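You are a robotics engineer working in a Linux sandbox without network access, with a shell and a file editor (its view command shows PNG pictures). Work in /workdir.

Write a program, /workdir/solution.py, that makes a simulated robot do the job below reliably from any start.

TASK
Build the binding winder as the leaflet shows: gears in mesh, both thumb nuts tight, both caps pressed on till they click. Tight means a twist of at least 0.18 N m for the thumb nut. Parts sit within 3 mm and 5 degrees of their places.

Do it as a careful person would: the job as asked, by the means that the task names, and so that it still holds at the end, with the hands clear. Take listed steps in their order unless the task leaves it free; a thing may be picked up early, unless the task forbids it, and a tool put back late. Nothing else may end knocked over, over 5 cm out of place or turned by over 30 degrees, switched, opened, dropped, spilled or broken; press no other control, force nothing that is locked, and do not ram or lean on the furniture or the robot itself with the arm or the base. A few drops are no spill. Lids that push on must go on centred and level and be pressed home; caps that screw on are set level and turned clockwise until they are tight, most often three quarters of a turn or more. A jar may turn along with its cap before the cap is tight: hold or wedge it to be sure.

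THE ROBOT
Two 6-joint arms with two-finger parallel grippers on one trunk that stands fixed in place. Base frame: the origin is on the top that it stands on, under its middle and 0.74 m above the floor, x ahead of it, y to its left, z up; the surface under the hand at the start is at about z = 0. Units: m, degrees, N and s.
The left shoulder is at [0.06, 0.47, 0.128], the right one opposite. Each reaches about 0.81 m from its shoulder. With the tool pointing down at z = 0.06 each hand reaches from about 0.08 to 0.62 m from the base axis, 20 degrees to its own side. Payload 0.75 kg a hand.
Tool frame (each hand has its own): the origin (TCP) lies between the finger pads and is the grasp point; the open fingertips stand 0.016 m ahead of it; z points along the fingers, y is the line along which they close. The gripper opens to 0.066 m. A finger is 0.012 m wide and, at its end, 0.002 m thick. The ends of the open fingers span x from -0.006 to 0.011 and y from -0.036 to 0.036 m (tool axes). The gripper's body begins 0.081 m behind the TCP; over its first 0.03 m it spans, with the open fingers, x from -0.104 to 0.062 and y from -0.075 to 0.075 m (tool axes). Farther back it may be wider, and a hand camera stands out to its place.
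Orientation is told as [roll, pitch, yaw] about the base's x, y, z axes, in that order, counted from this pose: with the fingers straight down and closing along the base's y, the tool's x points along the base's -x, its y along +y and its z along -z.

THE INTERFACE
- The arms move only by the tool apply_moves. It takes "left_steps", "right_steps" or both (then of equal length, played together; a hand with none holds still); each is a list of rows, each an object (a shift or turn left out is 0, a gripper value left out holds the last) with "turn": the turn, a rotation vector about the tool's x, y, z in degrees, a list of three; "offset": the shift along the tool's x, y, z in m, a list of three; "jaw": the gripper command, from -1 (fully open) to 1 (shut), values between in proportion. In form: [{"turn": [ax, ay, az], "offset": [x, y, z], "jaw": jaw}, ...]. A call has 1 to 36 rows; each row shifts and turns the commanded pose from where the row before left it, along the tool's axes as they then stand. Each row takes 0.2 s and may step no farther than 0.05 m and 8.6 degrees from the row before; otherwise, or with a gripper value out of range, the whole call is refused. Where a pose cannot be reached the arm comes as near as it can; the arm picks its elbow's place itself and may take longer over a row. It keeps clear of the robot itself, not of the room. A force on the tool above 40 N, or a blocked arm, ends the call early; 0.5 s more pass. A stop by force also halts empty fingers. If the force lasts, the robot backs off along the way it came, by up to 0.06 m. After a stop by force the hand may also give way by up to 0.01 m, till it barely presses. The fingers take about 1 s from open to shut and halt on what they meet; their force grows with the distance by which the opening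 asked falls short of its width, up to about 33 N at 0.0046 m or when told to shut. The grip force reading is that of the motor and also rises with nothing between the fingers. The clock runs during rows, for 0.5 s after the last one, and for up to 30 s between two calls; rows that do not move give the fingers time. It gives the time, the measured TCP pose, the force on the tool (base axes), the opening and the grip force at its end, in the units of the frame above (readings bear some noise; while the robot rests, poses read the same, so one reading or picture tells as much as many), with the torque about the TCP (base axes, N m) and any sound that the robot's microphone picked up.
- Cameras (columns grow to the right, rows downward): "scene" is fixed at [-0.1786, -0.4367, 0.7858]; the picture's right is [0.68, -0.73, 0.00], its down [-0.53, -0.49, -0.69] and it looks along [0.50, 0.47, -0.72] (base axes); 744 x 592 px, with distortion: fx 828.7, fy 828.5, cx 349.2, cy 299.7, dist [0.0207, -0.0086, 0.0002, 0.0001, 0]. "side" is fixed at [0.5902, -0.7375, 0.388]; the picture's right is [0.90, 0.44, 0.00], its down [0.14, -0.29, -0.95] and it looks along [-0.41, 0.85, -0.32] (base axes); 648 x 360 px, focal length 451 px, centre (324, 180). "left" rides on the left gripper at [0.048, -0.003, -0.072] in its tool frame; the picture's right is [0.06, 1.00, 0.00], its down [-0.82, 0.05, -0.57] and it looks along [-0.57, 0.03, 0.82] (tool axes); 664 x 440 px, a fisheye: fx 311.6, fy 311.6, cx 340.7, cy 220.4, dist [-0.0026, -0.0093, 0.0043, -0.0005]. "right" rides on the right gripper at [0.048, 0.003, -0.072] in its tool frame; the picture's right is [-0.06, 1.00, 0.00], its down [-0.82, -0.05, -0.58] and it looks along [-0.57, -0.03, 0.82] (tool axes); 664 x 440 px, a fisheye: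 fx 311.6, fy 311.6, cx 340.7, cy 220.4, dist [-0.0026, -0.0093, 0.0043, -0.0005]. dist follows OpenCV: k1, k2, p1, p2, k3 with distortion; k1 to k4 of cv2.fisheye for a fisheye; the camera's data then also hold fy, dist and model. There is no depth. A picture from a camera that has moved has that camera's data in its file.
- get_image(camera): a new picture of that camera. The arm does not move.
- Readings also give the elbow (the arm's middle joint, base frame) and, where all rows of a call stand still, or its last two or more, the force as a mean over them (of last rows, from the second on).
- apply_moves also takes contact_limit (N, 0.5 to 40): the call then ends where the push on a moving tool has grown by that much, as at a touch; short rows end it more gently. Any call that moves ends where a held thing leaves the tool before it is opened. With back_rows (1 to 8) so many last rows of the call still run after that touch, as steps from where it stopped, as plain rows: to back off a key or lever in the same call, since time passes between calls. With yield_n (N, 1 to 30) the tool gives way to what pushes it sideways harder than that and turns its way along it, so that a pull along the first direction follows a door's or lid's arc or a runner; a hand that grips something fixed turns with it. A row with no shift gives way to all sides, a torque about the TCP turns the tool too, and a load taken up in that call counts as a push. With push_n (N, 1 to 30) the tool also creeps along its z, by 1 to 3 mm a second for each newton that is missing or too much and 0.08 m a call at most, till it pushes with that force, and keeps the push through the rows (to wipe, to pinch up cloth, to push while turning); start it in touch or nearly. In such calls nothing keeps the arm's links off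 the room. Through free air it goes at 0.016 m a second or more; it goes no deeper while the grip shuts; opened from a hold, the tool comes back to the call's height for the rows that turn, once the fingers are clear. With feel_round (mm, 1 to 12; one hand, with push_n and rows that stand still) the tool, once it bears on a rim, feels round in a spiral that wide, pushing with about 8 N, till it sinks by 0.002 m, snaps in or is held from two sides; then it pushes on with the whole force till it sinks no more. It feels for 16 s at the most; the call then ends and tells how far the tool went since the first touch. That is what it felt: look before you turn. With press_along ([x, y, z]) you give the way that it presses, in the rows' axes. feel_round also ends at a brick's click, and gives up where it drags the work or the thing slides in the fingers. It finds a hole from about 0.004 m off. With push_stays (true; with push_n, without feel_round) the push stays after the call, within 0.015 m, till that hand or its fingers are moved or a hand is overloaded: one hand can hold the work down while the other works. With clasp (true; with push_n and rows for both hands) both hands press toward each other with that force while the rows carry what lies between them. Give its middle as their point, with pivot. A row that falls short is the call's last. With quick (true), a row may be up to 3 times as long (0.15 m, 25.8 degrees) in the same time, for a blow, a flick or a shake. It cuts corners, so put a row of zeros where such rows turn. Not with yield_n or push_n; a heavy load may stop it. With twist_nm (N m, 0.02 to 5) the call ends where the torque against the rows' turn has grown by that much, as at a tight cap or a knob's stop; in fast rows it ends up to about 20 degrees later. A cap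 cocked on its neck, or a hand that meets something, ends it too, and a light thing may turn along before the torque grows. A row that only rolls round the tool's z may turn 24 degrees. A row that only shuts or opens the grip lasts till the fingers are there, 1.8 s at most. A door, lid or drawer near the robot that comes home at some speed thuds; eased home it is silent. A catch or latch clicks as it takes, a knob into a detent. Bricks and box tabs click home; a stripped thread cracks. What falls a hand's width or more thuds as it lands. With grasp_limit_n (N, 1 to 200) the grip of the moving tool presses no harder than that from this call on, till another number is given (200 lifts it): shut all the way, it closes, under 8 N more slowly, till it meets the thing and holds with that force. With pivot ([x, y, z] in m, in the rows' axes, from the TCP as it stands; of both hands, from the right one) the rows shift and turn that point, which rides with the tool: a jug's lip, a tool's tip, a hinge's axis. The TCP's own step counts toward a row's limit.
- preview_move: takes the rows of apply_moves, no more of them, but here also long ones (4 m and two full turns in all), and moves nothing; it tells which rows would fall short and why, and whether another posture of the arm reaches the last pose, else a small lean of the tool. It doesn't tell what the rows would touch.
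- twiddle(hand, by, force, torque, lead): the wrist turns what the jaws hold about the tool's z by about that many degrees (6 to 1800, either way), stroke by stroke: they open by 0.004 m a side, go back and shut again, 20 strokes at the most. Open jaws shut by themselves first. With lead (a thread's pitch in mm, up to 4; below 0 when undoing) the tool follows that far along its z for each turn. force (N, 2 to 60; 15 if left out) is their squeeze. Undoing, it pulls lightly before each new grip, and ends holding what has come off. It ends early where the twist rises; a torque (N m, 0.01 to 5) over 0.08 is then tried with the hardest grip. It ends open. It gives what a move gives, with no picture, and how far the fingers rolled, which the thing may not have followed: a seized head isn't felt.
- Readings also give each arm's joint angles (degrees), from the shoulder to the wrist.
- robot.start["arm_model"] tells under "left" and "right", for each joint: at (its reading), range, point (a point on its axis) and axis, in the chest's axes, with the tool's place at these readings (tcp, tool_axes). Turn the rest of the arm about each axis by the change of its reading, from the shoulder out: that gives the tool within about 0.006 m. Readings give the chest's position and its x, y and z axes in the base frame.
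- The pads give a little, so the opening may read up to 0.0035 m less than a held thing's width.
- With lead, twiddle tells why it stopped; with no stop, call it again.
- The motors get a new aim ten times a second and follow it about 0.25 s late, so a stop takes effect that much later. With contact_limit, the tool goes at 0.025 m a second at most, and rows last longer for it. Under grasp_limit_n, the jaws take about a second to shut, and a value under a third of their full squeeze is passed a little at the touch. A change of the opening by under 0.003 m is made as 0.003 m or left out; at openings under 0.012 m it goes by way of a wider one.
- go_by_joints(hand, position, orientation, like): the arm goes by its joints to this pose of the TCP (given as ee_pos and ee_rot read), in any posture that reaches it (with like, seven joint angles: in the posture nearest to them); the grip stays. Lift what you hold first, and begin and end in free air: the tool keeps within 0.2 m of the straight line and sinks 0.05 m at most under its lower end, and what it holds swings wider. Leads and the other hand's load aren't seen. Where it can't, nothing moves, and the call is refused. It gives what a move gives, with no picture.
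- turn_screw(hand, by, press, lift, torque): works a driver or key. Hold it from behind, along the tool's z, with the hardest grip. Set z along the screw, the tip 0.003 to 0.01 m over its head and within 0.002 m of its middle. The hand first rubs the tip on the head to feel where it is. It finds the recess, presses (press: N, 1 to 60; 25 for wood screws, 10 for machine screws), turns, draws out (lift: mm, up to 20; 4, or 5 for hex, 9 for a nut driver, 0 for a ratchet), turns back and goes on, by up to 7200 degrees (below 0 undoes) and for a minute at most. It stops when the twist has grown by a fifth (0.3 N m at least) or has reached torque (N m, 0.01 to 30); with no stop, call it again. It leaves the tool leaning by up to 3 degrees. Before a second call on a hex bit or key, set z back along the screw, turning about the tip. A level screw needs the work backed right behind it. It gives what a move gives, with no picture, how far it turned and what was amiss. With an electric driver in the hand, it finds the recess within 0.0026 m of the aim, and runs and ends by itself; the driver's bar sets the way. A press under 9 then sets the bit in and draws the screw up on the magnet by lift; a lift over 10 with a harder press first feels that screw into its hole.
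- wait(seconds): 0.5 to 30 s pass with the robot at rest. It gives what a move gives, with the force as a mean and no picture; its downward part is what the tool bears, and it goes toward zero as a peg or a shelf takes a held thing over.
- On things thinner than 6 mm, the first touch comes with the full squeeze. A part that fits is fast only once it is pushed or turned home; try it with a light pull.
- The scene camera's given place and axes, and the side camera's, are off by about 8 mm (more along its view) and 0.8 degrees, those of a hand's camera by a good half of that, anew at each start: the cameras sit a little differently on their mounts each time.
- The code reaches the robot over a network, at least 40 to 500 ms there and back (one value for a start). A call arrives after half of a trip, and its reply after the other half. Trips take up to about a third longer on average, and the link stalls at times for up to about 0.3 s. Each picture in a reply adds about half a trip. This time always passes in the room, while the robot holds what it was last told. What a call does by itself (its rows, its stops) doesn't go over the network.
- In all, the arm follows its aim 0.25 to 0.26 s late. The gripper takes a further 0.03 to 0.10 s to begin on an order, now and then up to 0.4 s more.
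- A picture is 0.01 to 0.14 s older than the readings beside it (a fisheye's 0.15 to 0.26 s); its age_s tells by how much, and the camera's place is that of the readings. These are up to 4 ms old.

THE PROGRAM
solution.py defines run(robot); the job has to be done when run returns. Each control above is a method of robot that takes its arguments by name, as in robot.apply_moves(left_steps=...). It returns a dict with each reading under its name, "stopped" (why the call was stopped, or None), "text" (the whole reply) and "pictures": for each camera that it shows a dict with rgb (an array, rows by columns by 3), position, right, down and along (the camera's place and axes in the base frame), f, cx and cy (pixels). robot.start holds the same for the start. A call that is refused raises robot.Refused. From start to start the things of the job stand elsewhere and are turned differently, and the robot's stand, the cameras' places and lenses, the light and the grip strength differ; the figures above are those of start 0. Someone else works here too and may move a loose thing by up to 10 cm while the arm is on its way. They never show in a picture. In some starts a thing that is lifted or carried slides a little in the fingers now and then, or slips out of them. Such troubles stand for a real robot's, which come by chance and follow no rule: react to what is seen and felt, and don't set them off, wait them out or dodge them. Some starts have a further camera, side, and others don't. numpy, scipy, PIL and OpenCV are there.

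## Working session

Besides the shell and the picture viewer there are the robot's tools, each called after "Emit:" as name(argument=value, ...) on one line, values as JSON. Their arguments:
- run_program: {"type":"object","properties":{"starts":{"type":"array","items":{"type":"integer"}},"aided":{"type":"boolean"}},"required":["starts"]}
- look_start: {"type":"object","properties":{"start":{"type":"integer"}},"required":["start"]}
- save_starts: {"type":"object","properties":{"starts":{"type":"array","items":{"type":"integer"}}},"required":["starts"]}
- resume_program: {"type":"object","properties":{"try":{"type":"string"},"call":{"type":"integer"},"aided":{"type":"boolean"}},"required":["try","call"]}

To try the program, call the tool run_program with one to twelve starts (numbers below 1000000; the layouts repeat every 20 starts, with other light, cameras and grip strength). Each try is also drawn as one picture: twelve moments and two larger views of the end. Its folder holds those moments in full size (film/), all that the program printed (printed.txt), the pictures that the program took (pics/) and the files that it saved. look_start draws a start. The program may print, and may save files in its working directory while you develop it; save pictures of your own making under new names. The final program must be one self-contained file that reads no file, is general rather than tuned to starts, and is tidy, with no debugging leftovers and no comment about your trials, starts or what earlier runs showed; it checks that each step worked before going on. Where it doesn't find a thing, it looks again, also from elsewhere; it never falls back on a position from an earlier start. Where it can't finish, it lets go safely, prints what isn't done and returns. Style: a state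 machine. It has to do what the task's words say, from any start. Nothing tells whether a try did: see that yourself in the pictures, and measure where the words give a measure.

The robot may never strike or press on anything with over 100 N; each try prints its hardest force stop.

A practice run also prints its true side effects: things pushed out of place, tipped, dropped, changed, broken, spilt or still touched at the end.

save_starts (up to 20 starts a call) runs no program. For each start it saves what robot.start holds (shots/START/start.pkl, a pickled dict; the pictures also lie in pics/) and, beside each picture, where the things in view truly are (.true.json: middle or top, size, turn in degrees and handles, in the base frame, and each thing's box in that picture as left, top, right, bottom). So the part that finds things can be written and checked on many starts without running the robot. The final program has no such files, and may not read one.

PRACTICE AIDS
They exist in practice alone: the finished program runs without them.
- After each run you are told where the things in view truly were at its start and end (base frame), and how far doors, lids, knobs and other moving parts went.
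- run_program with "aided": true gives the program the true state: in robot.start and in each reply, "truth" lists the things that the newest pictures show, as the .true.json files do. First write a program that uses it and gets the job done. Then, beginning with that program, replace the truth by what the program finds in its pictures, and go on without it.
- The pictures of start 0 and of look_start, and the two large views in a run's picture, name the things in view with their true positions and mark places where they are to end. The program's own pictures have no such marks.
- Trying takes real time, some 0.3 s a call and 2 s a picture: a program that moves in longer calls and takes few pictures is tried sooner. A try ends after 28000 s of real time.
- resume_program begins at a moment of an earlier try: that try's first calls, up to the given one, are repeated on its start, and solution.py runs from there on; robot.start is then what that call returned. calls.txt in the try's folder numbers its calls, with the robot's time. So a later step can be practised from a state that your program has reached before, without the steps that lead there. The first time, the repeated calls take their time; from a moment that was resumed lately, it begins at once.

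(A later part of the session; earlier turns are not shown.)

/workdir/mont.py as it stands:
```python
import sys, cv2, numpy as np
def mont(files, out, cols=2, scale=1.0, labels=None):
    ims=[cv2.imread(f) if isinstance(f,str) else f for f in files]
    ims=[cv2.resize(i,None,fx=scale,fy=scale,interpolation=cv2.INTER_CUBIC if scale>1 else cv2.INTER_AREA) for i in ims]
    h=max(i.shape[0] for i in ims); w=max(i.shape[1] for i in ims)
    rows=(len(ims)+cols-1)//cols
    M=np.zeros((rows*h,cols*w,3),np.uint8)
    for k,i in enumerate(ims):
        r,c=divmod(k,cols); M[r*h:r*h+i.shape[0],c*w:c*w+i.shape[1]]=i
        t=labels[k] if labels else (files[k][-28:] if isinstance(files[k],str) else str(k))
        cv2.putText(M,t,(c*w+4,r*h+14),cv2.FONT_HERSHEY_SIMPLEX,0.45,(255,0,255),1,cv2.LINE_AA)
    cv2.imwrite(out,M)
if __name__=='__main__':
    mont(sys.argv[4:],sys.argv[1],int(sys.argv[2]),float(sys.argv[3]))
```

```bash
cd /workdir; cat src/65_kit.py src/67_search.py
```

```text
# ---------------------------------------------------------------- the parts and where they belong

class Tumble(typing.NamedTuple):
    """How a part can fall over, in degrees and mm: the tilts at which it then lies, the yaws towards which it can tip,
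    the point at which the fingers take it to turn it back, and its width there."""
    tilts: tuple = ()
    ways: tuple = range(0, 360, 45)
    grip: tuple = (0, 0, 0)
    width: float = 0.0


class Part(Thing):
    """A piece of the kit; its dimensions are given in mm.

    paint, mark: its colour, and the circle that it is spotted by (y, z, radius, radius of the paint)
    seat: its place along and above the base
    width, tips: how wide it is where the fingers take it, and how high their tips then are
    gates: the heights above the seat at which it has to slip over something
    mate: the gear that it meshes with or sits on"""
    trial_yaws = near_yaws = (0,)
    grasp_yaws = np.arange(0, 360, 15)
    leans = (0, 15, -15, 25, -25, 35, -35)
    pinch = FINGERTIP
    aim, twist, sway = 0.5 * MM, 3 * DEG, 0.4
    raised = (0,)
    rest, push, needs_fastening = 0.0, 8, False

    def __init__(self, name, solid, paint, mark, seat, width, tips, gates, mate=None, tumble=Tumble()):
        super().__init__(name, solid)
        self.paint, self.mark, self.mark_radii = paint, np.array([0, *mark[:2]]) * MM, np.array(mark[2:]) * MM
        self.seat = np.array([0, *seat]) * MM
        self.girth, self.tips, self.gates = width * MM, tips * MM, np.array(gates) * MM
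        self.mate, self.tumble = mate, tumble
        self.fastened = self.done = self.dropped = False

    @property
    def width(self):
        return self.tumble.width * MM if fallen(self.pose) else self.girth

    def yaws(self, base):
        """The yaws, counted from the base's, at which it fits."""
        return np.arange(0, 360, 15) * DEG

    def seats(self, base):
        return base.pose @ upright(self.seat, self.yaws(base))

    def nearest_seat(self, base):
        seats = self.seats(base)
        return seats[np.argmin(np.abs(yaw_of(inv(seats) @ self.pose)))]

    def height(self, base):
        return self.pose[2, 3] - base.pose[2, 3] - self.seat[2]

    def stops(self):
        """The heights above its seat at which it can come to rest on its pin."""
        return {0.0, abs(self.rest), *self.gates}

    def over_seat(self, base):
        return not fallen(self.pose) and norm(apply(inv(base.pose), self.pose[:3, 3])[:2] - self.seat[:2]) < 3 * MM

    def grasps(self, leans):
        """Poses of the tool in the part's frame, and how far each leans."""
        yaw, lean = lattice(self.grasp_yaws, leans).T * DEG
        height = self.tips + 5.5 * MM * np.abs(np.sin(lean))
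        return upright(height[:, None] * UP, yaw) @ spin(Y, lean) @ pose(FINGERS_DOWN) @ shift(-self.pinch), lean

    def pivots(self):
        """Frames about whose y axes it tips over; the fingers close along them to turn it back."""
        return upright(np.array(self.tumble.grip) * MM, np.array(self.tumble.ways) * DEG)

    def lying(self, pivot, tilt):
        """Its pose on level ground at the origin when it is tipped about a pivot."""
        return self.grounded(spin(Y, tilt) @ inv(pivot))

    def grounded(self, T):
        return shift(-UP * apply(T, self.solid.rims)[:, 2].min()) @ T

    def lies(self):
        return [self.lying(pivot, tilt * DEG) for tilt in self.tumble.tilts for pivot in self.pivots()[:2]]

    @staticmethod
    def pivot_grasps(pivot, tilt):
        """Poses of the tool that point about down when the part is tipped by this much, and how far each leans then."""
        yaw, lean = lattice((0, 180), span(30, 5)).T * DEG
        return pivot @ spin(Y, lean - tilt) @ spin(UP, yaw) @ pose(FINGERS_DOWN) @ shift(UP * MM - FINGERTIP), lean

    def opening(self):
        return min(self.width + 14 * MM, WIDE_OPEN)

    def headroom(self):
        """How far above the grasp the open fingers are clear of it."""
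        return max(self.solid.height - self.tips + 12 * MM, 45 * MM)

    def offsets(self, gate):
        """Where to aim, try after try, when it catches at a gate."""
        return [np.eye(4)] * 2 + [upright(apply(spin(UP, 2.4 * k), X * (0.7 + 0.12 * k) * MM)) for k in range(8)]


class Gear(Part):
    twist, sway = 0.6 * DEG, 2

    def __init__(self, *args, **kw):
        super().__init__(*args, **kw)
        self.pitch = self.solid.prisms[0].pitch
        self.trial_yaws = self.near_yaws = self.pitch * np.array([0, 1, -1]) / 3
        if isinstance(self.solid.prisms[2], Block):
            self.lookalikes, self.telltale = np.arange(0, 89 * DEG, self.pitch), Solid(*self.solid.prisms[2:4])

    def yaws(self, base):
        if self.mate is None:
            return np.arange(4) * np.pi / 2
        ahead = wrap(yaw_of(inv(base.pose) @ self.mate.pose) - np.pi / 2, self.mate.pitch) / self.mate.pitch
        return -np.pi / 2 + self.pitch * (np.arange(round(2 * np.pi / self.pitch)) + 0.5 - ahead)

    def offsets(self, gate):
        return spin(UP, self.pitch * np.array([0, 0, 1, -1, 2, -2, 3, -3, 4]) / 8) if gate else super().offsets(gate)


class Plate(Part):
    trial_yaws = np.arange(0, 360, 3) * DEG
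    grasp_yaws = (90, 270)
    leans = (0, 10, -10, 20, -20)
    twist, sway = 0.2 * DEG, 2
    raised = (12 * MM, 0)

    def __init__(self, *args):
        super().__init__(*args)
        self.lookalikes, self.telltale = (0, np.pi), Solid(PLATE.prisms[3])

    def yaws(self, base):
        return np.zeros(1)


class Puck(Part):
    """A round part whose two ends look alike but for the hole in its foot."""

    def __init__(self, *args):
        super().__init__(*args)
        self.tumble = Tumble((90,), grip=(0, 0, self.solid.height / MM / 2), width=self.girth / MM)


class Nut(Puck):
    pinch = FINGERTIP * UP
    rest, push, needs_fastening = 5.8 * MM, 4, True

    def stops(self):
        return {*np.linspace(0, self.rest, 4), *self.gates}


class Reel(Part):
    trial_yaws = np.arange(-45, 45, 10) * DEG
    twist, sway = 0.8 * DEG, 2

    def yaws(self, base):
        return yaw_of(inv(base.pose) @ self.mate.pose) + np.arange(4) * np.pi / 2

    def offsets(self, gate):
        return spin(UP, np.array([0, 0, 0, 0, 4, -4, 8, -8, 0, 0]) * DEG) @ super().offsets(gate)


class Crank(Reel):
    trial_yaws = np.arange(0, 360, 8) * DEG
    heading = -np.pi / 2

    def yaws(self, base):
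        yaws = super().yaws(base)
        return yaws[[np.argmax(np.cos(yaws - self.heading))]]

    def grasps(self, leans):
        """Only those that keep the hand clear of its arm and its knob."""
        grasps, leans = super().grasps(leans)
        hands = [apply(shift(UP * up * MM) @ grasps, hand_points(self.opening())) for up in range(0, 36, 6)]
        clear = self.solid.distance(np.array(hands)).min((0, 2)) > 4.5 * MM
        return grasps[clear], leans[clear]


class Cap(Puck):
    aim = 0.3 * MM
    rest, push, needs_fastening = -2 * MM, 24, True


def kit():
    """The parts in the leaflet's order."""
    large = Gear("large gear", LARGE_GEAR, "red", (0, 10, 35.5, 26), (-51.5, 18), 19.6, 13.5, (22.2,))
    middle = Gear("middle gear", MIDDLE_GEAR, "white", (0, 10, 23.5, 16), (9, 18), 20, 13, (28.2, 10), large,
                  Tumble((90, 180), np.arange(11.25, 360, 45), (0, 0, 5), 52.5))
    small = Gear("small gear", SMALL_GEAR, "yellow", (0, 10, 17.5, 12), (51.5, 18), 19.6, 13.5, (22.2, 10), middle,
                 Tumble((107.5,), range(15, 360, 30), (0, 0, 21), 19.6))
    return [large, middle, small,
            Plate("bridge plate", PLATE, "white", (51.5, 8.2, 10.8, 15), (0, 40.1), 40, 0.5, (18,)),
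            *(Nut("thumb nut", NUT, "yellow", (0, 15.5, 12.9, 8), (y, 48.3), 25.9, 4, (9.8,)) for y in STUDS),
            Reel("reel", REEL, "white", (0, 23.7, 28, 18), (51.5, 49.3), 56.1, 15, (24,), small,
                 Tumble((90,), grip=(0, 0, 11.8), width=53.5)),
            Crank("crank", CRANK, "black", (0, 13.4, 12.8, 9.5), (-51.5, 49.5), 25.7, 3.5, (13.8,), large,
                  Tumble((90,), (85, -85), (43.9, 0, 22), 17.8)),
            Cap("crank cap", CRANK_CAP, "black", (0, 12.8, 9.3, 5), (-51.5, 63.3), 18.6, 3.5, (6.9,), large),
            Cap("reel cap", REEL_CAP, "green", (0, 12.9, 13.8, 8), (51.5, 73.3), 27.7, 3.5, (6.9,), small)]


# ---------------------------------------------------------------- finding the parts

class Finder:
    """Spots a part by a painted circle seen from above, then lays its whole shape on the pictures."""
    CELL = 2 * MM

    def __init__(self, scene):
        self.scene = scene

    def hints(self, part, view, level):
        """The likeliest places of the part's mark if its foot is about at this level: score, place and view."""
        across, along = np.arange(-0.3, 0.24, self.CELL), span(0.52, self.CELL)
        cells = np.stack(np.broadcast_arrays(across[:, None], along, part.mark[2] + level), -1)
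        places = apply(self.scene.board.pose, cells)
        pixels = view.pixels(places)
        sight = view.pose[:3, 3] - places
        seen = np.float32(view.within(view.free, pixels) & (unit(sight)[..., 2] > 0.5) & (norm(sight) < 0.45))
        edginess, paint = (view.sample(image, pixels) * seen for image in (view.edginess(), view.paint(part.paint)))

        def round_about(values, radius):
            steps = span(radius + 2 * self.CELL, self.CELL)
            ring = ramp(np.abs(np.hypot(steps[:, None], steps) - radius), self.CELL, 0)
            return cv2.filter2D(values, -1, np.float32(ring / ring.sum()))
        rim, inside = part.mark_radii
        score = round_about(edginess, rim) * round_about(paint, inside) * (1 - 0.8 * round_about(edginess, rim + 7 * MM))
        peaks = (score == cv2.dilate(score, np.ones((11, 11), np.uint8))) & (score > 0.08)
        peaks[peaks] = self.scene.unhidden(places[peaks] + UP * 4 * MM, view.pose[:3, 3], part, self.scene.base)
        return [(score[peaks][index], places[peaks][index], view) for index in np.argsort(-score[peaks])[:4]]

    def supports(self, part, place):
        """The planes that a part near this place may rest on: the board, the table, both at the board's rim,
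        or a large flat thing."""
        board, half = self.scene.board.pose, BOARD.prisms[0].half
        local = apply(inv(board), place)[:2]
        side = np.argmax(np.abs(local) - half)
        beyond, out = abs(local[side]) - half[side], np.eye(3)[side] * np.sign(local[side])
        planes = [board @ shift(UP * (BOARD.height + rise)) for rise in part.raised if beyond < 20 * MM]
        if beyond > part.mark_radii[0] - 12 * MM:
            planes.append(board)
        if -20 * MM - part.solid.reach + part.mark_radii[0] < beyond < part.solid.reach + 12 * MM:
            rim = board @ shift(out * half[side] + UP * BOARD.height)
            planes += list(rim @ spin(np.cross(UP, out), np.array([10, 15, 20, 26, 32]) * DEG))
        for thing in self.scene.known(part, self.scene.leaflet):
            slab = thing.solid.prisms[0]
            if slab.reach > 0.1 and slab.outside(apply(inv(thing.pose), place)[:2]) < 20 * MM:
                planes.append(thing.pose @ shift(UP * slab.z1))
        base = self.scene.base.pose
        if norm(apply(inv(base), place)[:2] - part.seat[:2]) < 50 * MM:
            planes += [base @ shift(UP * (part.seat[2] + height)) for height in part.stops()]
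        return planes

    def standing(self, part, place):
        """Planes and poses on them in which a part may be found with its mark near this place."""
        return [(plane, np.eye(4)) for plane in self.supports(part, place)]

    def lying(self, part, place):
        return [(plane, lie) for plane in self.supports(part, place) if tilt_of(plane) < DEG for lie in part.lies()]

    def leaning(self, part, place):
        if BASE.prisms[0].outside(apply(inv(self.scene.base.pose), place)[:2]) > part.solid.reach:
            return []
        tips = pose(turn(np.vstack([np.zeros(3), circle(16 * DEG, 6), circle(32 * DEG, 10)])))
        return [(shift(place + UP * rise) @ tip @ shift(-UP * part.mark[2]), np.eye(4))
                for rise in (-6 * MM, 6 * MM) for tip in tips]

    def settled(self, part, T):
        """The pose laid flat on the level support that it nearly rests on, if there is one."""
        for plane in self.supports(part, apply(T, part.mark)):
            if tilt_of(plane) < DEG and tilt_of(T) < 5 * DEG and abs(plane[2, 3] - T[2, 3]) < 1.5 * MM:
                return upright((*T[:2, 3], plane[2, 3]), yaw_of(T))
        return T

    def best_guess(self, part, view, starts, reach, ways=None):
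        """The best of these poses, each shifted about along two ways, or else on its support."""
        offsets = lattice(span(reach, 1.5 * MM), span(reach, 1.5 * MM))
        offsets = shift(offsets[np.argsort(norm(offsets))] @ (footing(starts[0])[:, :2] if ways is None else ways).T)
        blur = np.clip(round(0.6 * MM * view.focal[0] / norm((view.pose - starts[0])[:3, 3])), 1, 2)
        best, most = None, -np.inf
        for start in starts:
            edges = part.solid.edges(apply(inv(start), view.pose[:3, 3]))
            scores = view.match(edges, inv(view.pose) @ offsets @ start, blur)
            if scores.max() > most:
                best, most = offsets[np.argmax(scores)] @ start, scores.max()
        return best

    def fit(self, part, views, guess, prior=None, reaches=(6, 3, 2)):
        """Fits the part to the views; notes how well its paint shows in the first, and how much of it does."""
        if prior is None:
            prior = stiffness((0.2, 0.2, 4), (4, 4, 0.3)) if tilt_of(guess) < 3 * DEG else stiffness(3, (4, 4, 1.5))
        if fallen(guess) and not part.carrier:
            level = adjoint(pose(guess[:3, :3]))
            prior = level.T @ stiffness((1, 1, 6), (4, 4, 0.4)) @ level
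        source = self.scene.in_sight(part, guess)
        fit = Fit([(view, view.pose, source) for view in views], guess, prior, reaches)
        view = views[0]
        pixels = view.pixels(apply(fit.pose, part.mark + circle(part.mark_radii[1])))
        fit.paint = np.mean(view.sample(view.paint(part.paint), pixels[view.within(view.free, pixels)]).tolist() or 0.4)
        fit.shown = fit.count / len(part.solid.edges(apply(inv(fit.pose), view.pose[:3, 3])))
        fit.worth = fit.hits.sum() / (fit.count + 10) - 0.02 * (tilt_of(fit.pose) > 3 * DEG) - 0.04 * fallen(fit.pose)
        return fit

    def examine(self, part, view, place, plane, lie):
        """Fits the part on a plane, with its mark about in line with this place. The hint may be off by some way, for
        a part's side can pass for its top."""
        yaws = np.arange(0, 360, 15) * DEG if fallen(lie) else np.array(part.trial_yaws)
        reach = 12 * MM if fallen(lie) or len(yaws) <= 3 else 3 * MM
        mark = apply(lie, part.mark * (1, 1, 0.5 if fallen(lie) else 1))
        eye, place = apply(inv(plane), np.array([view.pose[:3, 3], place]))
        spot = eye + (place - eye) * (mark[2] - eye[2]) / (place - eye)[2]
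        starts = plane @ upright(spot, yaws) @ shift(-mark) @ lie
        return self.fit(part, [view], self.best_guess(part, view, starts, reach))

    @staticmethod
    def showing(views, T):
        return [view for view in views
                if view.within(view.free, view.pixels(T[:3, 3])) and norm((view.pose - T)[:3, 3]) < 0.42]

    def vacant(self, part, T):
        """Whether the part would find room at this pose."""
        return self.scene.clearance(apply(T, circle(5 * MM, 4) + UP * 6 * MM), part) > 2 * MM

    def candidates(self, part, views, hints, manner):
        """Fits of the part in this manner at the best hints, each to all views that show its place."""
        found = []
        for _, place, view in sorted(hints, key=lambda hint: -hint[0])[:12 if manner == self.standing else 5]:
            fits = [self.examine(part, view, place, plane, lie) for plane, lie in manner(part, place)]
            fits = [fit for fit in fits
                    if fit.share > 0.55 and fit.paint > 0.5 and fit.shown > 0.5 and self.vacant(part, fit.pose)]
            for fit in sorted(fits, key=lambda fit: -fit.worth)[:3]:
                others = [other for other in self.showing(views, fit.pose) if other is not view]
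                found.append(self.fit(part, [view] + others, fit.pose))
                say("  candidate", manner.__name__, fit.pose[:3, 3] / MM, tilt_of(fit.pose) / DEG, "%.2f %.2f" % (fit.share, found[-1].worth), len(others))
            if sum(fit.worth > 0.65 for fit in found) > 2:
                break
        return found

    def find(self, part, views, fresh, least=0.6):
        """Looks for a part in the fresh ones of these views, and notes its pose if all that show the place bear it out.
        A dropped part may have fallen over, or have come to lean on the winder."""
        levels = np.array([9, 34, 59]) * MM if part.dropped else [part.raised[0] + 9 * MM]
        hints = [hint for view in fresh for level in levels for hint in self.hints(part, view, level)]
        found, of_seat = [], self.showing(views, self.scene.base.pose @ shift(part.seat))
        if part.last_seen is not None and of_seat:
            found = [fit for fit in self.on_pin(part, of_seat, part.last_seen) if fit.paint > 0.4 and fit.worth > 0.55]
        if part.pose is not None and self.showing(views, part.pose):
            found.append(self.fit(part, self.showing(views, part.pose), part.pose))
        found += self.candidates(part, views, hints, self.standing)
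        for manner in (self.lying, self.leaning):
            if part.dropped and not any(fit.worth > 0.74 for fit in found):
                found += self.candidates(part, views, hints, manner)
        best = max(found, key=lambda fit: fit.worth, default=None)
        say("best", part.name, best and "%.2f" % best.worth, *("%.2f" % f.worth for f in sorted(found, key=lambda f: -f.worth) if norm((f.pose - best.pose)[:3, 3]) > 0.02))
        if best is None or best.worth < least:
            part.put(None)
        else:
            part.put(self.settled(part, best.pose))
            self.vote(part, self.showing(views, best.pose))
            if isinstance(part, Puck) and part.dropped:
                self.tell_ends(part, views)

    def follow(self, part, view, reach):
        """Refits a part that should lie within reach of where it was; tells whether it does."""
        starts = part.pose @ spin(UP, np.array(part.near_yaws))
        fit = max((self.fit(part, [view], guess) for guess in (part.pose, self.best_guess(part, view, starts, reach))),
                  key=lambda fit: fit.worth)
        say("follow %.2f %.1f" % (fit.share, fit.paint), fit.count, nudge_of(inv(part.pose) @ fit.pose) / spreads(1, 1))
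        return self.accept(part, fit, part.carrier)

    @staticmethod
    def accept(part, fit, carrier):
        believable = fit.worth > (0.7 if fit.paint < 0.4 else 0.52 if part.paint == "white" else 0.42)
        if believable:
            part.put(fit.pose, carrier)
        return believable

    def follow_held(self, part, view):
        """Refits a part in the fingers, where it may have slid and swung."""
        hand, was = part.carrier.pose, part.pose
        firm, loose = stiffness((part.sway, part.sway, 3), (1.5, 1.5, 0.3)), stiffness(4, 3)
        fits = [self.fit(part, [view], was, firm, (5, 3, 2)), self.fit(part, [view], was, loose, (12, 6, 3, 2))]
        if max(fit.worth for fit in fits) < 0.6:
            swung = hand @ shift(FINGERTIP) @ spin(Y, span(24, 6) * DEG) @ shift(-FINGERTIP) @ part.local
            fits.append(self.fit(part, [view], self.best_guess(part, view, swung, 12 * MM, hand[:3, ::2][:, :2]), loose))
        fits[0].worth += 0.05
        fit = max(fits, key=lambda fit: fit.worth)
        say("held", *("%.2f" % f.worth for f in fits), "p%.1f" % fit.paint, nudge_of(inv(hand) @ fit.pose @ inv(part.local))[:3] / DEG, (inv(hand) @ fit.pose - part.local)[:3, 3] / MM)
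        return self.accept(part, fit, part.carrier)

    def on_pin(self, part, views, last):
        """Fits at each height at which the part may have come to rest on its pin, turned as it last was."""
        base = self.scene.base.pose
        starts = [base @ upright(part.seat + UP * height, yaw_of(inv(base) @ last)) for height in part.stops()]
        return [self.fit(part, views, start, stiffness((0.4, 0.4, 4), (0.6, 0.6, 0.1))) for start in starts]

    def follow_seated(self, part, view):
        """Refits a part on its pin; in doubt it is as high as the hand felt it to be."""
        fits = self.on_pin(part, [view], part.pose)
        fit = max(fits, key=lambda fit: fit.worth + 0.1 * (abs(fit.pose[2, 3] - part.pose[2, 3]) < 1.5 * MM))
        say("on pin", *("%.0f:%.2f" % (h / MM, f.worth) for h, f in zip(part.stops(), fits)), "p%.1f" % fit.paint)
        return self.accept(part, fit, self.scene.base) and part.over_seat(self.scene.base)

    def follow_turn(self, part, view):
        """Keeps a seated part's yaw up to date, for the gears turn when they are touched. Tells whether it shows."""
        if len(part.trial_yaws) == 1 or isinstance(part, Plate) or norm((view.pose - part.pose)[:3, 3]) > 0.2:
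            return False
        prior = stiffness((0.01, 0.01, 4), (0.3, 0.3, 0.01))
        fits = [self.fit(part, [view], start, prior, (4, 2)) for start in part.pose @ spin(UP, np.array(part.near_yaws))]
        fits[0].worth += 0.04
        fit = max(fits, key=lambda fit: fit.worth)
        shows = fit.worth > 0.5 and np.linalg.inv(fit.information)[2, 2] < DEG ** 2
        if shows:
            say("  turned", part.name, yaw_of(inv(part.pose) @ fit.pose) / DEG, "%.2f" % fit.worth) if abs(yaw_of(inv(part.pose) @ fit.pose)) > 1.5 * DEG else 0
            part.put(part.pose @ spin(UP, yaw_of(inv(part.pose) @ fit.pose)), part.carrier)
        return shows

    def vote(self, thing, views):
        """Decides between turns that look alike but for one telltale feature."""
        if thing.telltale is None or not views or fallen(thing.pose):
            return
        poses, scores = thing.pose @ spin(UP, np.array(thing.lookalikes)), []
        for T in poses:
            sight = self.scene.in_sight(thing, T, thing.telltale)
            fit = Fit([(view, view.pose, sight) for view in views], T, stiffness(0.1, 0.1), (2,))
            scores.append(np.sum(fit.merit / (1 + (fit.miss / 0.7) ** 2)) / (fit.count + 5))
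        say("vote", thing.name, np.array(scores) * 10)
        scores[0] += 0.02
        thing.put(poses[np.argmax(scores)], thing.carrier)

    def tell_ends(self, puck, views):
        """Turns a dropped nut or cap end for end if the dark spot of its hole is not where it is taken to be. In doubt
        it points as it did when it was last seen."""
        ends = puck.pose, puck.pose @ shift(UP * puck.solid.height) @ spin(Y, np.pi)
        score = 0.0 if puck.last_seen is None else 0.03 * puck.last_seen[:3, 2] @ puck.pose[:3, 2]
        for view, (end, sign) in itertools.product(views, zip(ends, (1, -1))):
            eye = apply(inv(end), view.pose[:3, 3])
            centre, ring = (view.pixels(apply(end, circle(radius))) for radius in (0.7 * MM, 6 * MM))
            if unit(eye)[2] < -0.4 and norm(eye) < 0.3 and view.within(view.free, ring).all():
                dark, light = (np.median(view.sample(view.rgb, pixels).sum(1)) + 15 for pixels in (centre, ring))
                say("  end", sign, "%.2f %.2f" % (unit(eye)[2], dark / light), norm(eye) / MM)
                score -= sign * unit(eye)[2] * (0.65 - dark / light)
        puck.put(ends[int(score < 0)])
```

```bash
cd /workdir; cat src/70_plan.py src/30_view.py
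```

```text
# ---------------------------------------------------------------- planning

class Move(typing.NamedTuple):
    """An arm, its tool's pose in the part's frame, and where the part is to go."""
    arm: Arm
    grasp: np.ndarray
    goal: np.ndarray
    to_seat: bool


class Planner:
    def __init__(self, scene, arms):
        self.scene, self.arms = scene, arms
        self.shunned = []

    def effort(self, arm, tools, lift=UP * 45 * MM):
        """Grows as the arm comes to be stretched or twisted, and near poses that have failed it; endless where it
        cannot work or lift."""
        q = arm.calibration.joints(tools) / DEG
        cost = (np.maximum(55 - q[..., 2], 0) / 15) ** 2 + (q[..., 3] / 50) ** 2 + (q[..., 5] / 130) ** 2
        able = (arm.room(tools) > 2 * DEG) & (arm.room(shift(lift) @ tools) > 0)
        for other, tool in self.shunned:
            if other is arm:
                offset = nudge_of(inv(tool) @ tools)
                cost = cost + 8 * ((norm(offset[..., :3]) < 22 * DEG) & (norm(offset[..., 3:]) < 20 * MM))
        return np.where(able, cost, np.inf)

    def crowding(self, part, place, grasp):
        """Grows as the open hand comes near other things when it takes or leaves the part at this place."""
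        hand = apply(place @ grasp, hand_points(part.opening()))
        free = [self.scene.clearance(hand + footing(place)[:, 2] * up * MM, part) for up in (3, 12, 25, 45)]
        if min(free) < 1.5 * MM:
            return np.inf
        return (max(12 * MM - min(free[1:]), 0) / (4 * MM)) ** 2 + 30 * (min(free) < 4.2 * MM)

    def best_goal(self, arm, part, grasp, goals, bound=np.inf):
        """The goal that is easiest with this grasp, and its cost, if that is below the bound."""
        best, efforts = None, 2 * self.effort(arm, goals @ grasp)
        for choice in np.argsort(efforts):
            if efforts[choice] >= bound:
                break
            cost = efforts[choice] + self.crowding(part, goals[choice], grasp)
            if cost < bound:
                best, bound = goals[choice], cost
        return best, bound

    def leg(self, part, start, goals, to_seat, choices=None):
        """The easiest way to take the part from one place to one of the goals with a single grasp."""
        grasps, leans = choices or part.grasps(part.leans)
        best, least = None, np.inf
        for arm in self.arms:
            takings = (leans / (15 * DEG)) ** 2 + self.effort(arm, start @ grasps, footing(start)[:, 2] * part.headroom())
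            hopes = takings + 2 * self.effort(arm, goals @ grasps[:, None]).min(1)
            for index in np.argsort(hopes):
                if hopes[index] >= least:
                    break
                taking = takings[index] + self.crowding(part, start, grasps[index])
                if taking < least:
                    goal, cost = self.best_goal(arm, part, grasps[index], goals, least - taking)
                    if goal is not None:
                        best, least = Move(arm, grasps[index], goal, to_seat), taking + cost
        return best, least

    def spots(self, part, nearness):
        """Upright poses at free places on the board, the nearest places first."""
        places = apply(self.scene.board.pose, lattice(span(120, 15), span(330, 30), (12,)) * MM)
        ring = circle(part.solid.reach + 12 * MM)
        outline = np.vstack([ring, ring / 2, np.zeros(3)]) + UP * 11 * MM
        for place in places[np.argsort(nearness(places))]:
            if self.scene.clearance(outline + place, part) > 10 * MM:
                yield upright(place, np.arange(12) * np.pi / 6)

    def handy_spots(self, part):
        """A few free spots that both arms reach well."""
        def reach_of_both(places):
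            return np.max([norm((places - arm.chain.points[1])[:, :2]) for arm in self.arms], 0)
        return itertools.islice(self.spots(part, reach_of_both), 0, 18, 3)

    def route(self, part):
        """The next move: straight to the seat where that is easy, else to a spot where it can be taken anew."""
        seats = part.seats(self.scene.base)
        best, least = self.leg(part, part.pose, seats, True)
        if least < 10:
            return best
        for spot in self.handy_spots(part):
            first, cost = self.leg(part, part.pose, spot, False)
            if first and cost + 5 < least:
                cost += 5 + self.leg(part, first.goal, seats, True)[1]
                if cost < least:
                    best, least = first, cost
        if best is None:
            raise Trouble(f"found no way to bring the {part.name} to its place")
        return best

    def righting(self, part):
        """A move that sets a fallen part down so that it drops onto its foot, or onto its side if it lies on its head.
        Where the hand has no room for that, one that brings it to a free spot as it lies."""
        tilt, slopes = tilt_of(part.pose), (part.pose @ part.pivots())[:, 2, :2]
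        pivots = part.pivots()[slopes[:, 0] + np.abs(slopes[:, 1]) < np.min(slopes[:, 0] + np.abs(slopes[:, 1])) + 0.15]
        nearby = itertools.islice(self.spots(part, lambda places: norm(places - part.pose[:3, 3])), 0, 12, 4)
        spots = [*nearby, *self.handy_spots(part)]
        for turned, places in ((90 * DEG if tilt > 140 * DEG else 22 * DEG, spots), (tilt, spots[3:])):
            legs = [self.leg(part, part.pose, spot @ part.lying(pivot, turned), False,
                             part.pivot_grasps(pivot, (tilt + turned) / 2)) for spot in places for pivot in pivots]
            move, cost = min(legs, key=lambda leg: leg[1], default=(None, np.inf))
            say("righting", tilt / DEG, turned / DEG, cost, len(pivots))
            if cost < 60:
                return move
        raise Trouble(f"found no way to set the {part.name} upright")

    def nearby_spot(self, arm):
        """A free place where the arm can put down what it holds: upright, or else as it is held."""
        part = arm.load
        spots = itertools.islice(self.spots(part, lambda places: norm(places - part.pose[:3, 3])), 60)
        for lie, spot in itertools.product((np.eye(4), part.grounded(pose(part.pose[:3, :3]))), spots):
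            goal = self.best_goal(arm, part, inv(part.local), spot @ lie, 8)[0]
            if goal is not None:
                return goal
        raise Trouble(f"found no place to put the {part.name} down")

    def from_above(self, part):
        """The arm and the grasp that best work on a seated part with the fingers straight down."""
        grasps = part.grasps((0,))[0]
        seat = self.scene.base.pose @ shift(part.seat)
        costs = np.array([self.effort(arm, seat @ grasps) for arm in self.arms])
        if np.isinf(costs.min()):
            raise Trouble(f"cannot get at the {part.name} from above")
        arm, index = np.unravel_index(np.argmin(costs), costs.shape)
        return self.arms[arm], seat @ grasps[index]

    def way(self, arm, goal, gap):
        """Tool poses up, across and down to a goal. A load goes as low as is safe, an empty hand above all parts."""
        start, load = arm.tool, arm.load
        points = hand_points(gap)
        lowest = min(start[2, 3], goal[2, 3])
        if load:
            points = np.vstack([points, apply(load.local, load.solid.rims)])
        elif norm((goal - start)[:2, 3]) > 40 * MM:
            lowest = max(lowest, 0.11)
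        paths = [np.concatenate([[start], across]) for across in (arm.sweep(start, goal), arm.swing(start, goal))]
        if not self.scene.mapped:
            return next(filter(arm.allows, paths), paths[0])[1:]
        for margin, level, path in itertools.product((14 * MM, 6 * MM), np.arange(lowest, 0.26, 12 * MM), paths):
            path = arm.raised(path, level)
            dense = np.linspace(apply(path[:-1], points), apply(path[1:], points), 3)
            if arm.allows(path) and self.scene.clearance(dense, load) > margin:
                return np.concatenate([arm.line(start, path[0], 15 * MM), path[1:], arm.line(path[-1], goal, 15 * MM)])
        raise Trouble(f"found no free way for the {arm.side} hand")
# ---------------------------------------------------------------- pictures

class View:
    """One picture with its lens and with the camera's pose in the base frame."""

    def __init__(self, picture):
        self.rgb = cv2.GaussianBlur(np.asarray(picture["rgb"], np.float32), (0, 0), 0.6)
        self.focal = np.array([picture["f"], picture.get("fy", picture["f"])])
        self.centre = np.array([picture["cx"], picture["cy"]])
        self.fisheye = picture.get("model") == "fisheye"
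        self.dist = np.asarray(picture.get("dist", np.zeros(5)), float)
        self.pose = frame([picture["right"], picture["down"], picture["along"]], picture["position"])
        rows, columns = np.indices(self.rgb.shape[:2])
        self.clear = np.zeros(self.rgb.shape[:2], bool)
        self.clear[3:-3, 3:-3] = True
        if self.fisheye:
            self.clear &= np.hypot(columns - self.centre[0], rows - self.centre[1]) < 1.05 * self.focal[0]
        self.free = self.clear.copy()
        self.oriented = False
        self.cast = np.ones(3, np.float32)
        self.cache = {}

    def stretch(self, angle):
        k, a = self.dist, angle * angle
        return 1 + a * (k[0] + a * (k[1] + a * (k[2] + a * k[3])))

    def project(self, points):
        """Pixels of points that are given in the camera's frame."""
        xy, z = points[..., :2], points[..., 2]
        if self.fisheye:
            radius = norm(xy) + 1e-12
            angle = np.minimum(np.arctan2(radius, z), 1.6)
            return self.centre + self.focal * xy * (angle * self.stretch(angle) / radius)[..., None]
        xy = xy / np.maximum(z, 1e-3)[..., None]
        square = np.minimum(dot(xy, xy), 1.0)[..., None]
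        return self.centre + self.focal * xy * (1 + square * (self.dist[0] + square * self.dist[1]))

    def pixels(self, points):
        """Pixels of points that are given in the base frame."""
        return self.project(apply(inv(self.pose), points))

    def rays(self, pixels):
        """Lines of sight in the camera's frame."""
        xy = (np.asarray(pixels, float) - self.centre) / self.focal
        bent = norm(xy) + 1e-12
        angle = bent
        for _ in range(4):
            angle = bent / (self.stretch(angle) if self.fisheye else
                            1 + angle ** 2 * (self.dist[0] + angle ** 2 * self.dist[1]))
        angle = angle if self.fisheye else np.arctan(angle)
        return np.concatenate([xy * (np.sin(angle) / bent)[..., None], np.cos(angle)[..., None]], -1)

    def on_level(self, pixels, z):
        """Where the lines of sight meet the level z."""
        rays = self.rays(pixels) @ self.pose[:3, :3].T
        return self.pose[:3, 3] + rays * ((z - self.pose[2, 3]) / np.minimum(rays[..., 2], -1e-3))[..., None]

    @staticmethod
    def sample(image, pixels):
        flat = np.float32(pixels).reshape(-1, 2)
        padded = np.pad(flat, ((0, -len(flat) % 256 + 256), (0, 0))).reshape(-1, 256, 2)
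        values = cv2.remap(image, padded, None, cv2.INTER_LINEAR, borderMode=cv2.BORDER_REPLICATE)
        return values.reshape((-1,) + image.shape[2:])[:len(flat)].reshape(pixels.shape[:-1] + image.shape[2:])

    @staticmethod
    def within(mask, pixels):
        column = np.clip(np.rint(pixels[..., 0]), 0, mask.shape[1] - 1).astype(int)
        row = np.clip(np.rint(pixels[..., 1]), 0, mask.shape[0] - 1).astype(int)
        return mask[row, column]

    def trace(self, edges):
        """Pixels and outward unit normals of edges that are given in the camera's frame."""
        pixels = self.project(edges.points)
        along = unit(self.project(edges.points + 1e-4 * edges.along) - pixels)
        normals = along[..., ::-1] * (1, -1)
        flip = dot(normals, self.project(edges.points + 1e-4 * edges.out) - pixels) < 0
        return pixels, np.where(flip[..., None], -normals, normals)

    def slopes(self, blur):
        """The colours' slopes along columns and rows, scaled so that a step gives its height."""
        if blur not in self.cache:
            smooth = cv2.GaussianBlur(np.log(self.rgb + 25), (0, 0), blur) * (0.3 * blur)
            self.cache[blur] = [cv2.Sobel(smooth, -1, 1, 0), cv2.Sobel(smooth, -1, 0, 1)]
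        return self.cache[blur]

    def edginess(self):
        if "edges" not in self.cache:
            across, down = self.slopes(1)
            self.cache["edges"] = cv2.GaussianBlur(np.tanh(np.hypot(norm(across), norm(down)) / 0.25), (0, 0), 1.0)
        return self.cache["edges"]

    def paint(self, name):
        """How much each pixel looks like a paint, from 0 to 1."""
        if name not in self.cache:
            red, green, blue = np.moveaxis(self.rgb / self.cast + 8, 2, 0)
            light = green / np.percentile(green[self.free], 70)
            tint = np.maximum(np.abs(np.log(red / green)), np.abs(np.log(blue / green)))
            tests = {"red": (ramp(red / green, 1.4, 1.7), ramp(blue / green, 0.6, 0.8)),
                     "yellow": (ramp(blue / green, 0.68, 0.5), ramp(red / green, 1.65, 1.45)),
                     "green": (ramp(green / red, 1.15, 1.35), ramp(green / blue, 1.0, 1.15)),
                     "black": (ramp(light, 0.75, 0.55), ramp(tint, 0.45, 0.3)),
                     "white": (ramp(light, 0.5, 0.7), ramp(tint, 0.33, 0.2))}[name]
            self.cache[name] = np.float32(np.minimum(*tests))
        return self.cache[name]

    def match(self, edges, poses, blur):
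        """Scores a model's edges at each of many poses, all near the first, in the camera's frame."""
        normals = self.trace(edges.moved(poses[0]))[1]
        pixels = self.project(apply(poses, edges.points))
        across, down = (self.sample(slope, pixels) for slope in self.slopes(blur))
        step = across * normals[:, :1] + down * normals[:, 1:]
        askew = norm(across * normals[:, 1:] - down * normals[:, :1])
        height = np.where(edges.kind == Edges.DARK, step.mean(2) * 1.7, norm(step)) - askew
        seen = self.within(self.free, pixels) * edges.weight
        return (np.tanh(height / 0.4) * seen).sum(1) / (seen.sum(1) + 0.15 * len(edges) + 1e-9)

    def probe(self, pixels, normals, kind, reach):
        """Looks across each edge; gives the offsets and merits of the best few marks on that line."""
        step = 0.5 if reach <= 8 else 1.0
        offsets = np.arange(-reach - 4 * step, reach + 4.1 * step, step)
        line = pixels[:, None] + offsets[:, None] * normals[:, None]
        aside = (normals[:, ::-1] * (1, -1))[:, None]
        profile = sum(self.sample(self.rgb, line + k * aside) for k in (-1, 0, 1)) / 3 + 25
        profile /= profile.mean((1, 2), keepdims=True)
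        slope = (profile[:, 4:-2] - profile[:, 2:-4]) / (2 * step)
        grey = profile.mean(2)
        dip = np.minimum(grey[:, :-6], grey[:, 6:]) * 0.5 + (grey[:, :-6] + grey[:, 6:]) * 0.25 - grey[:, 3:-3]
        strength = np.choose(kind[:, None], [norm(slope) / 0.06, dip / 0.012, slope.mean(2) / 0.04])
        left, middle, right = strength[:, :-2], strength[:, 1:-1], strength[:, 2:]
        peak = np.where((middle > left) & (middle >= right) & (middle > 0.25), middle, 0.0)
        peak[(kind[:, None] == Edges.LINE) & (peak > 12)] = 0.0
        best = np.argsort(-peak, 1)[:, :4]
        left, middle, right, peak = (np.take_along_axis(a, best, 1) for a in (left, middle, right, peak))
        fine = 0.5 * (left - right) / np.minimum(left + right - 2 * middle, -1e-9)
        return offsets[4:-4][best] + step * np.clip(fine, -1, 1), peak ** 2 / (1 + peak ** 2) * (1 + peak) ** 0.25


class Fit:
    """A pose found by laying a model's edges on the pictures' edges."""

    def __init__(self, sights, start, prior, reaches=(8, 4, 2), centre=None):
        """`sights` pairs each view with the camera's pose and with a function that gives the model's edges for
        an eye. The pose is drawn towards `centre` as hard as the information matrix `prior` says."""
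        self.pose = start
        centre = start if centre is None else centre
        for reach in reaches:
            marks = [self.collect(view, camera, source, reach) for view, camera, source in sights]
            for scale in np.geomspace(0.7 * reach, max(0.25 * reach, 0.6), 5):
                self.information, push = prior.copy(), prior @ nudge_of(inv(self.pose) @ centre)
                for mark in marks:
                    slope, miss, weight = self.compare(*mark, scale)[:3]
                    weight = weight / max(0.8, 0.5 * scale) ** 2
                    self.information += (slope * weight[:, None]).T @ slope
                    push += slope.T @ (weight * miss)
                self.pose = self.pose @ nudge(np.linalg.solve(self.information, push))
        _, self.miss, _, self.merit = map(np.concatenate, zip(*(self.compare(*mark, 0.8) for mark in marks)))
        self.edges = Edges.join([mark[2] for mark in marks])
        self.hits = (np.abs(self.miss) < 1.0) & (self.merit > 0.15)
        self.count = len(self.hits)
        self.share = self.hits.sum() / max(self.count, 1)

    def collect(self, view, camera, source, reach):
        relative = inv(camera) @ self.pose
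        edges = source(inv(relative)[:3, 3])
        pixels, normals = view.trace(edges.moved(relative))
        washed_out = (edges.kind == Edges.LINE) & (view.sample(view.rgb, pixels).min(-1) > 249)
        keep = view.within(view.free, pixels) & ~washed_out
        edges, pixels, normals = edges[keep], pixels[keep], normals[keep]
        offsets, merits = view.probe(pixels, normals, edges.kind, reach)
        return view, camera, edges, normals, dot(pixels, normals)[:, None] + offsets, merits

    def compare(self, view, camera, edges, normals, marks, merits, scale):
        relative = inv(camera) @ self.pose
        points = apply(relative, edges.points)
        place = dot(view.project(points), normals)
        misses = marks - place[:, None]
        best = np.argmax(merits / (1 + (misses / scale) ** 2), 1)[:, None]
        miss, merit = (np.take_along_axis(a, best, 1)[:, 0] for a in (misses, merits))
        weight = edges.weight * np.minimum(merit, 1.0) / (1 + (miss / scale) ** 2) ** 2
        shift = np.stack([dot(view.project(points + 1e-5 * axis), normals) - place
                          for axis in relative[:3, :3].T], 1) / 1e-5
        return np.c_[np.cross(edges.points, shift), shift], miss, weight, merit
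```

```bash
cd /workdir; cat ln.sh; cat dev.py | head -150; ls runs | tail -30
```

```text
#!/bin/bash
sed -e 's/  */ /g; s/\[ /[/g; s/\. / /g; s/ \]/]/g; s/\.\]/]/g; s/-0 /0 /g; s/ True$//; s/ {}//' /workdir/runs/$1*/lines.txt | cut -c1-${2:-260}
import glob,pickle,sys,time,json
for _f in sorted(glob.glob('/workdir/src/*.py')): exec(compile(open(_f).read(),_f,'exec'))
from mont import mont
np.set_printoptions(precision=2,suppress=True,linewidth=200)
def rpy2R(r): return Rotation.from_euler('xyz',r,degrees=True).as_matrix()@FINGERS_DOWN
def six(T): x=nudge_of(T); return np.r_[x[:3]/DEG,x[3:]/MM]
def draw(view,edges_cam,im=None,k=1,col=(255,0,255),crop=None):
    if im is None: im=cv2.resize(view.rgb[...,::-1].astype(np.uint8),None,fx=k,fy=k,interpolation=cv2.INTER_CUBIC)
    px,n=view.trace(edges_cam)
    for p,q in zip(px,n):
        if not view.within(view.clear,p): continue
        t=q[::-1]*(1,-1)*0.5
        a=((p+.5-t)*k-.5)*16;b=((p+.5+t)*k-.5)*16
        cv2.line(im,tuple(a.astype(int)),tuple(b.astype(int)),col if view.within(view.free,p) else (120,120,120),1,cv2.LINE_AA,4)
    return im
def plot(series,w=600,h=330,title=''):
    im=np.full((h,w,3),255,np.uint8);A=np.vstack([np.c_[x,y] for x,y in series]);lo=A.min(0);hi=A.max(0)+1e-9
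    for (x,y),c in zip(series,[(200,0,0),(0,0,220),(0,150,0),(0,0,0),(200,0,200),(0,160,200)]*9):
        P=np.int32(np.c_[40+(np.array(x)-lo[0])/(hi[0]-lo[0])*(w-50),h-20-(np.array(y)-lo[1])/(hi[1]-lo[1])*(h-40)])
        cv2.polylines(im,[P],False,c,1,cv2.LINE_AA);[cv2.circle(im,tuple(map(int,p)),2,c,-1) for p in P]
    for t,p in((f'{hi[1]:.2f}',(0,28)),(f'{lo[1]:.2f}',(0,h-20)),(f'{lo[0]:.2f}',(40,h-4)),(f'{hi[0]:.2f}',(w-60,h-4)),(title,(200,12))):cv2.putText(im,t,p,0,.42,(0,0,0),1,cv2.LINE_AA)
    return im
def load(run):
    f=glob.glob(f'/workdir/runs/{run}*/log.pkl') if not str(run).startswith('/') else [run]
    D=pickle.load(open(f[0],'rb'))
    return D
def unpack(r):
    r=dict(r)
    if r.get('pictures'): r['pictures']={c:dict(p,rgb=cv2.imdecode(np.frombuffer(p['rgb'],np.uint8),1)) for c,p in r['pictures'].items()}
    return r
def readpose(r,side): return pose(rpy2R(r[side+'_ee_rot']),r[side+'_ee_pos'])
def joint_log(D,side):
    st=D['log'][0][2];ch=Chain(st['arm_model'][side],frame(st['chest axes'],st['chest position']));C=readpose(st,side);out=[]
    for i,(n,kw,r) in enumerate(D['log']):
        if n=='apply_moves' and side+'_steps' in kw:
            for row in kw[side+'_steps']: C=C@pose(turn(np.array(row.get('turn',[0,0,0]))*DEG),row.get('offset',[0,0,0]))
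            out.append((i,len(kw[side+'_steps']),ch.inverse(C)/DEG,ch.inverse(readpose(r,side))/DEG,r))
    return out
class Halt(BaseException): pass
def replay(run,upto,patch=None,keep=12,src=None):
    """re-executes that run's own solution.py on its logged replies, up to (and including) call `upto`; gives its globals and Worker"""
    import gc,os
    folder=glob.glob(f'/workdir/runs/{run}*')[0];D=pickle.load(open(folder+'/log.pkl','rb'));G={'__name__':'old'}
    exec(compile(open(src or folder+'/solution.py').read(),'old','exec'),G);G['pack']=lambda r:r
    class Rb:
        class Refused(Exception):pass
        start=unpack(D['log'][0][2]);i=0
        def __getattr__(s,n):
            def f(**kw):
                s.i+=1
                if s.i>upto or s.i>=len(D['log']): raise Halt
                assert D['log'][s.i][0]==n,(s.i,n,D['log'][s.i][0]);return unpack(D['log'][s.i][2])
            return f
    views={};pic=G['Arm'].picture;rb=Rb()
    def picture(a):
        v=pic(a);views[rb.i]=v
        if len(views)>keep: views.pop(min(views))
        return v
    G['Arm'].picture=picture;G['RR']=R=G['Rec'](rb)
    if patch:patch(G)
    J=G.get('Test',G['Job'])(R)
    try:J.run()
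    except Halt:pass
    return G,J,views,D
def crop(G,W,v,things,k=3,c=None,w=220,h=147):
    im=None
    for t,col in things: im=draw(v,t.edges(v.pose[:3,3]).moved(inv(v.pose)),im,k,col)
    p=v.pixels(c).astype(int);x=np.clip(p[0]-w//2,0,664-w);y=np.clip(p[1]-h//2,0,440-h);return im[y*k:(y+h)*k,x*k:(x+w)*k]

def tr(D,i,name):
    "newest truth entries of that name at call i"
    for k in range(i,-1,-1):
        T=[t for t in D['log'][k][2].get('truth') or [] if t['name']==name]
        if T:return [(np.round(np.array(t['centre'])*1000).astype(int).tolist(),t['yaw'],t['tilt']) for t in T]

def snapshot(run,upto,ids,name):
    "saves the scene's poses and some views of a replayed run, for use with newer code"
    G,J,views,D=replay(run,upto,keep=40)
    S=J.scene;poses=[t.pose for t in [S.board]+S.things]
    V={i:dict(pic=D['log'][i][2],pose=v.pose,free=v.free,cast=v.cast,oriented=v.oriented) for i,v in views.items() if ids is None or i in ids}
    pickle.dump((poses,V),open(name,'wb'))
def restore(name):
    poses,V=pickle.load(open(name,'rb'));parts=kit();S=Scene(parts);S.mapped=True
    for t,T in zip([S.board]+S.things,poses):t.put(T)
    views={}
    for i,d in V.items():
        v=View(next(iter(unpack(d['pic'])['pictures'].values())));v.pose,v.free,v.cast,v.oriented=d['pose'],d['free'],d['cast'],d['oriented'];views[i]=v
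    return S,parts,views
def say(*w): print(' '.join(('%.1f'%x if isinstance(x,float) else str(np.round(x,1)) if isinstance(x,np.ndarray) else str(x)) for x in w))

def harvest(run,name,states=('search',)):
    "replays a run and saves, for every search, the scene before it, its views and the truth"
    out=[];cur=[]
    def patch(G):
        search=G['Job'].search;find=G['Finder'].find
        def srch(s):
            cur[:]=[dict(part=s.parts.index(s.part),poses=[t.pose for t in [s.scene.board]+s.scene.things],views=[],last=s.part.pose if s.part.pose is not None else s.part.last_seen)];out.append(cur[0])
            return search(s)
        def fnd(f,part,views,fresh,*a):
            if len(fresh)==1 and cur:
                v=fresh[0];i=len(G['RR'].log)-1;cur[0]['views'].append(dict(i=i,pose=v.pose,free=np.packbits(v.free),cast=v.cast))
            return find(f,part,views,fresh,*a)
        G['Job'].search=srch;G['Finder'].find=fnd
    G,J,views,D=replay(run,9999,patch,keep=1)
    for c in out:
        for v in c['views']:v['pic']=D['log'][v['i']][2]
        c['truth']=[t for v in c['views'] for t in v['pic'].get('truth') or []]
    pickle.dump(out,open(name,'wb'))
def case(c):
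    parts=kit();S=Scene(parts);S.mapped=True
    for t,T in zip([S.board]+S.things,c['poses']):t.put(T)
    views=[]
    for d in c['views']:
        v=View(next(iter(unpack(d['pic'])['pictures'].values())));v.pose,v.cast,v.oriented=d['pose'],d['cast'],True;v.free=np.unpackbits(d['free']).reshape(v.free.shape).astype(bool);views.append(v)
    p=parts[c['part']];p.put(c['last']);p.forget();p.dropped=True
    return S,p,views
015_start43
015_start44
015_start45
015_start48
015_start50
015_start52
016_start52
017_start46
017_start47
017_start48
017_start49
017_start50
017_start51
017_start53
017_start54
017_start55
017_start56
017_start57
017_start58
018_start0
018_start2
018_start6
019_start1
019_start25
019_start27
019_start3
019_start30
019_start4
019_start48
019_start53
```

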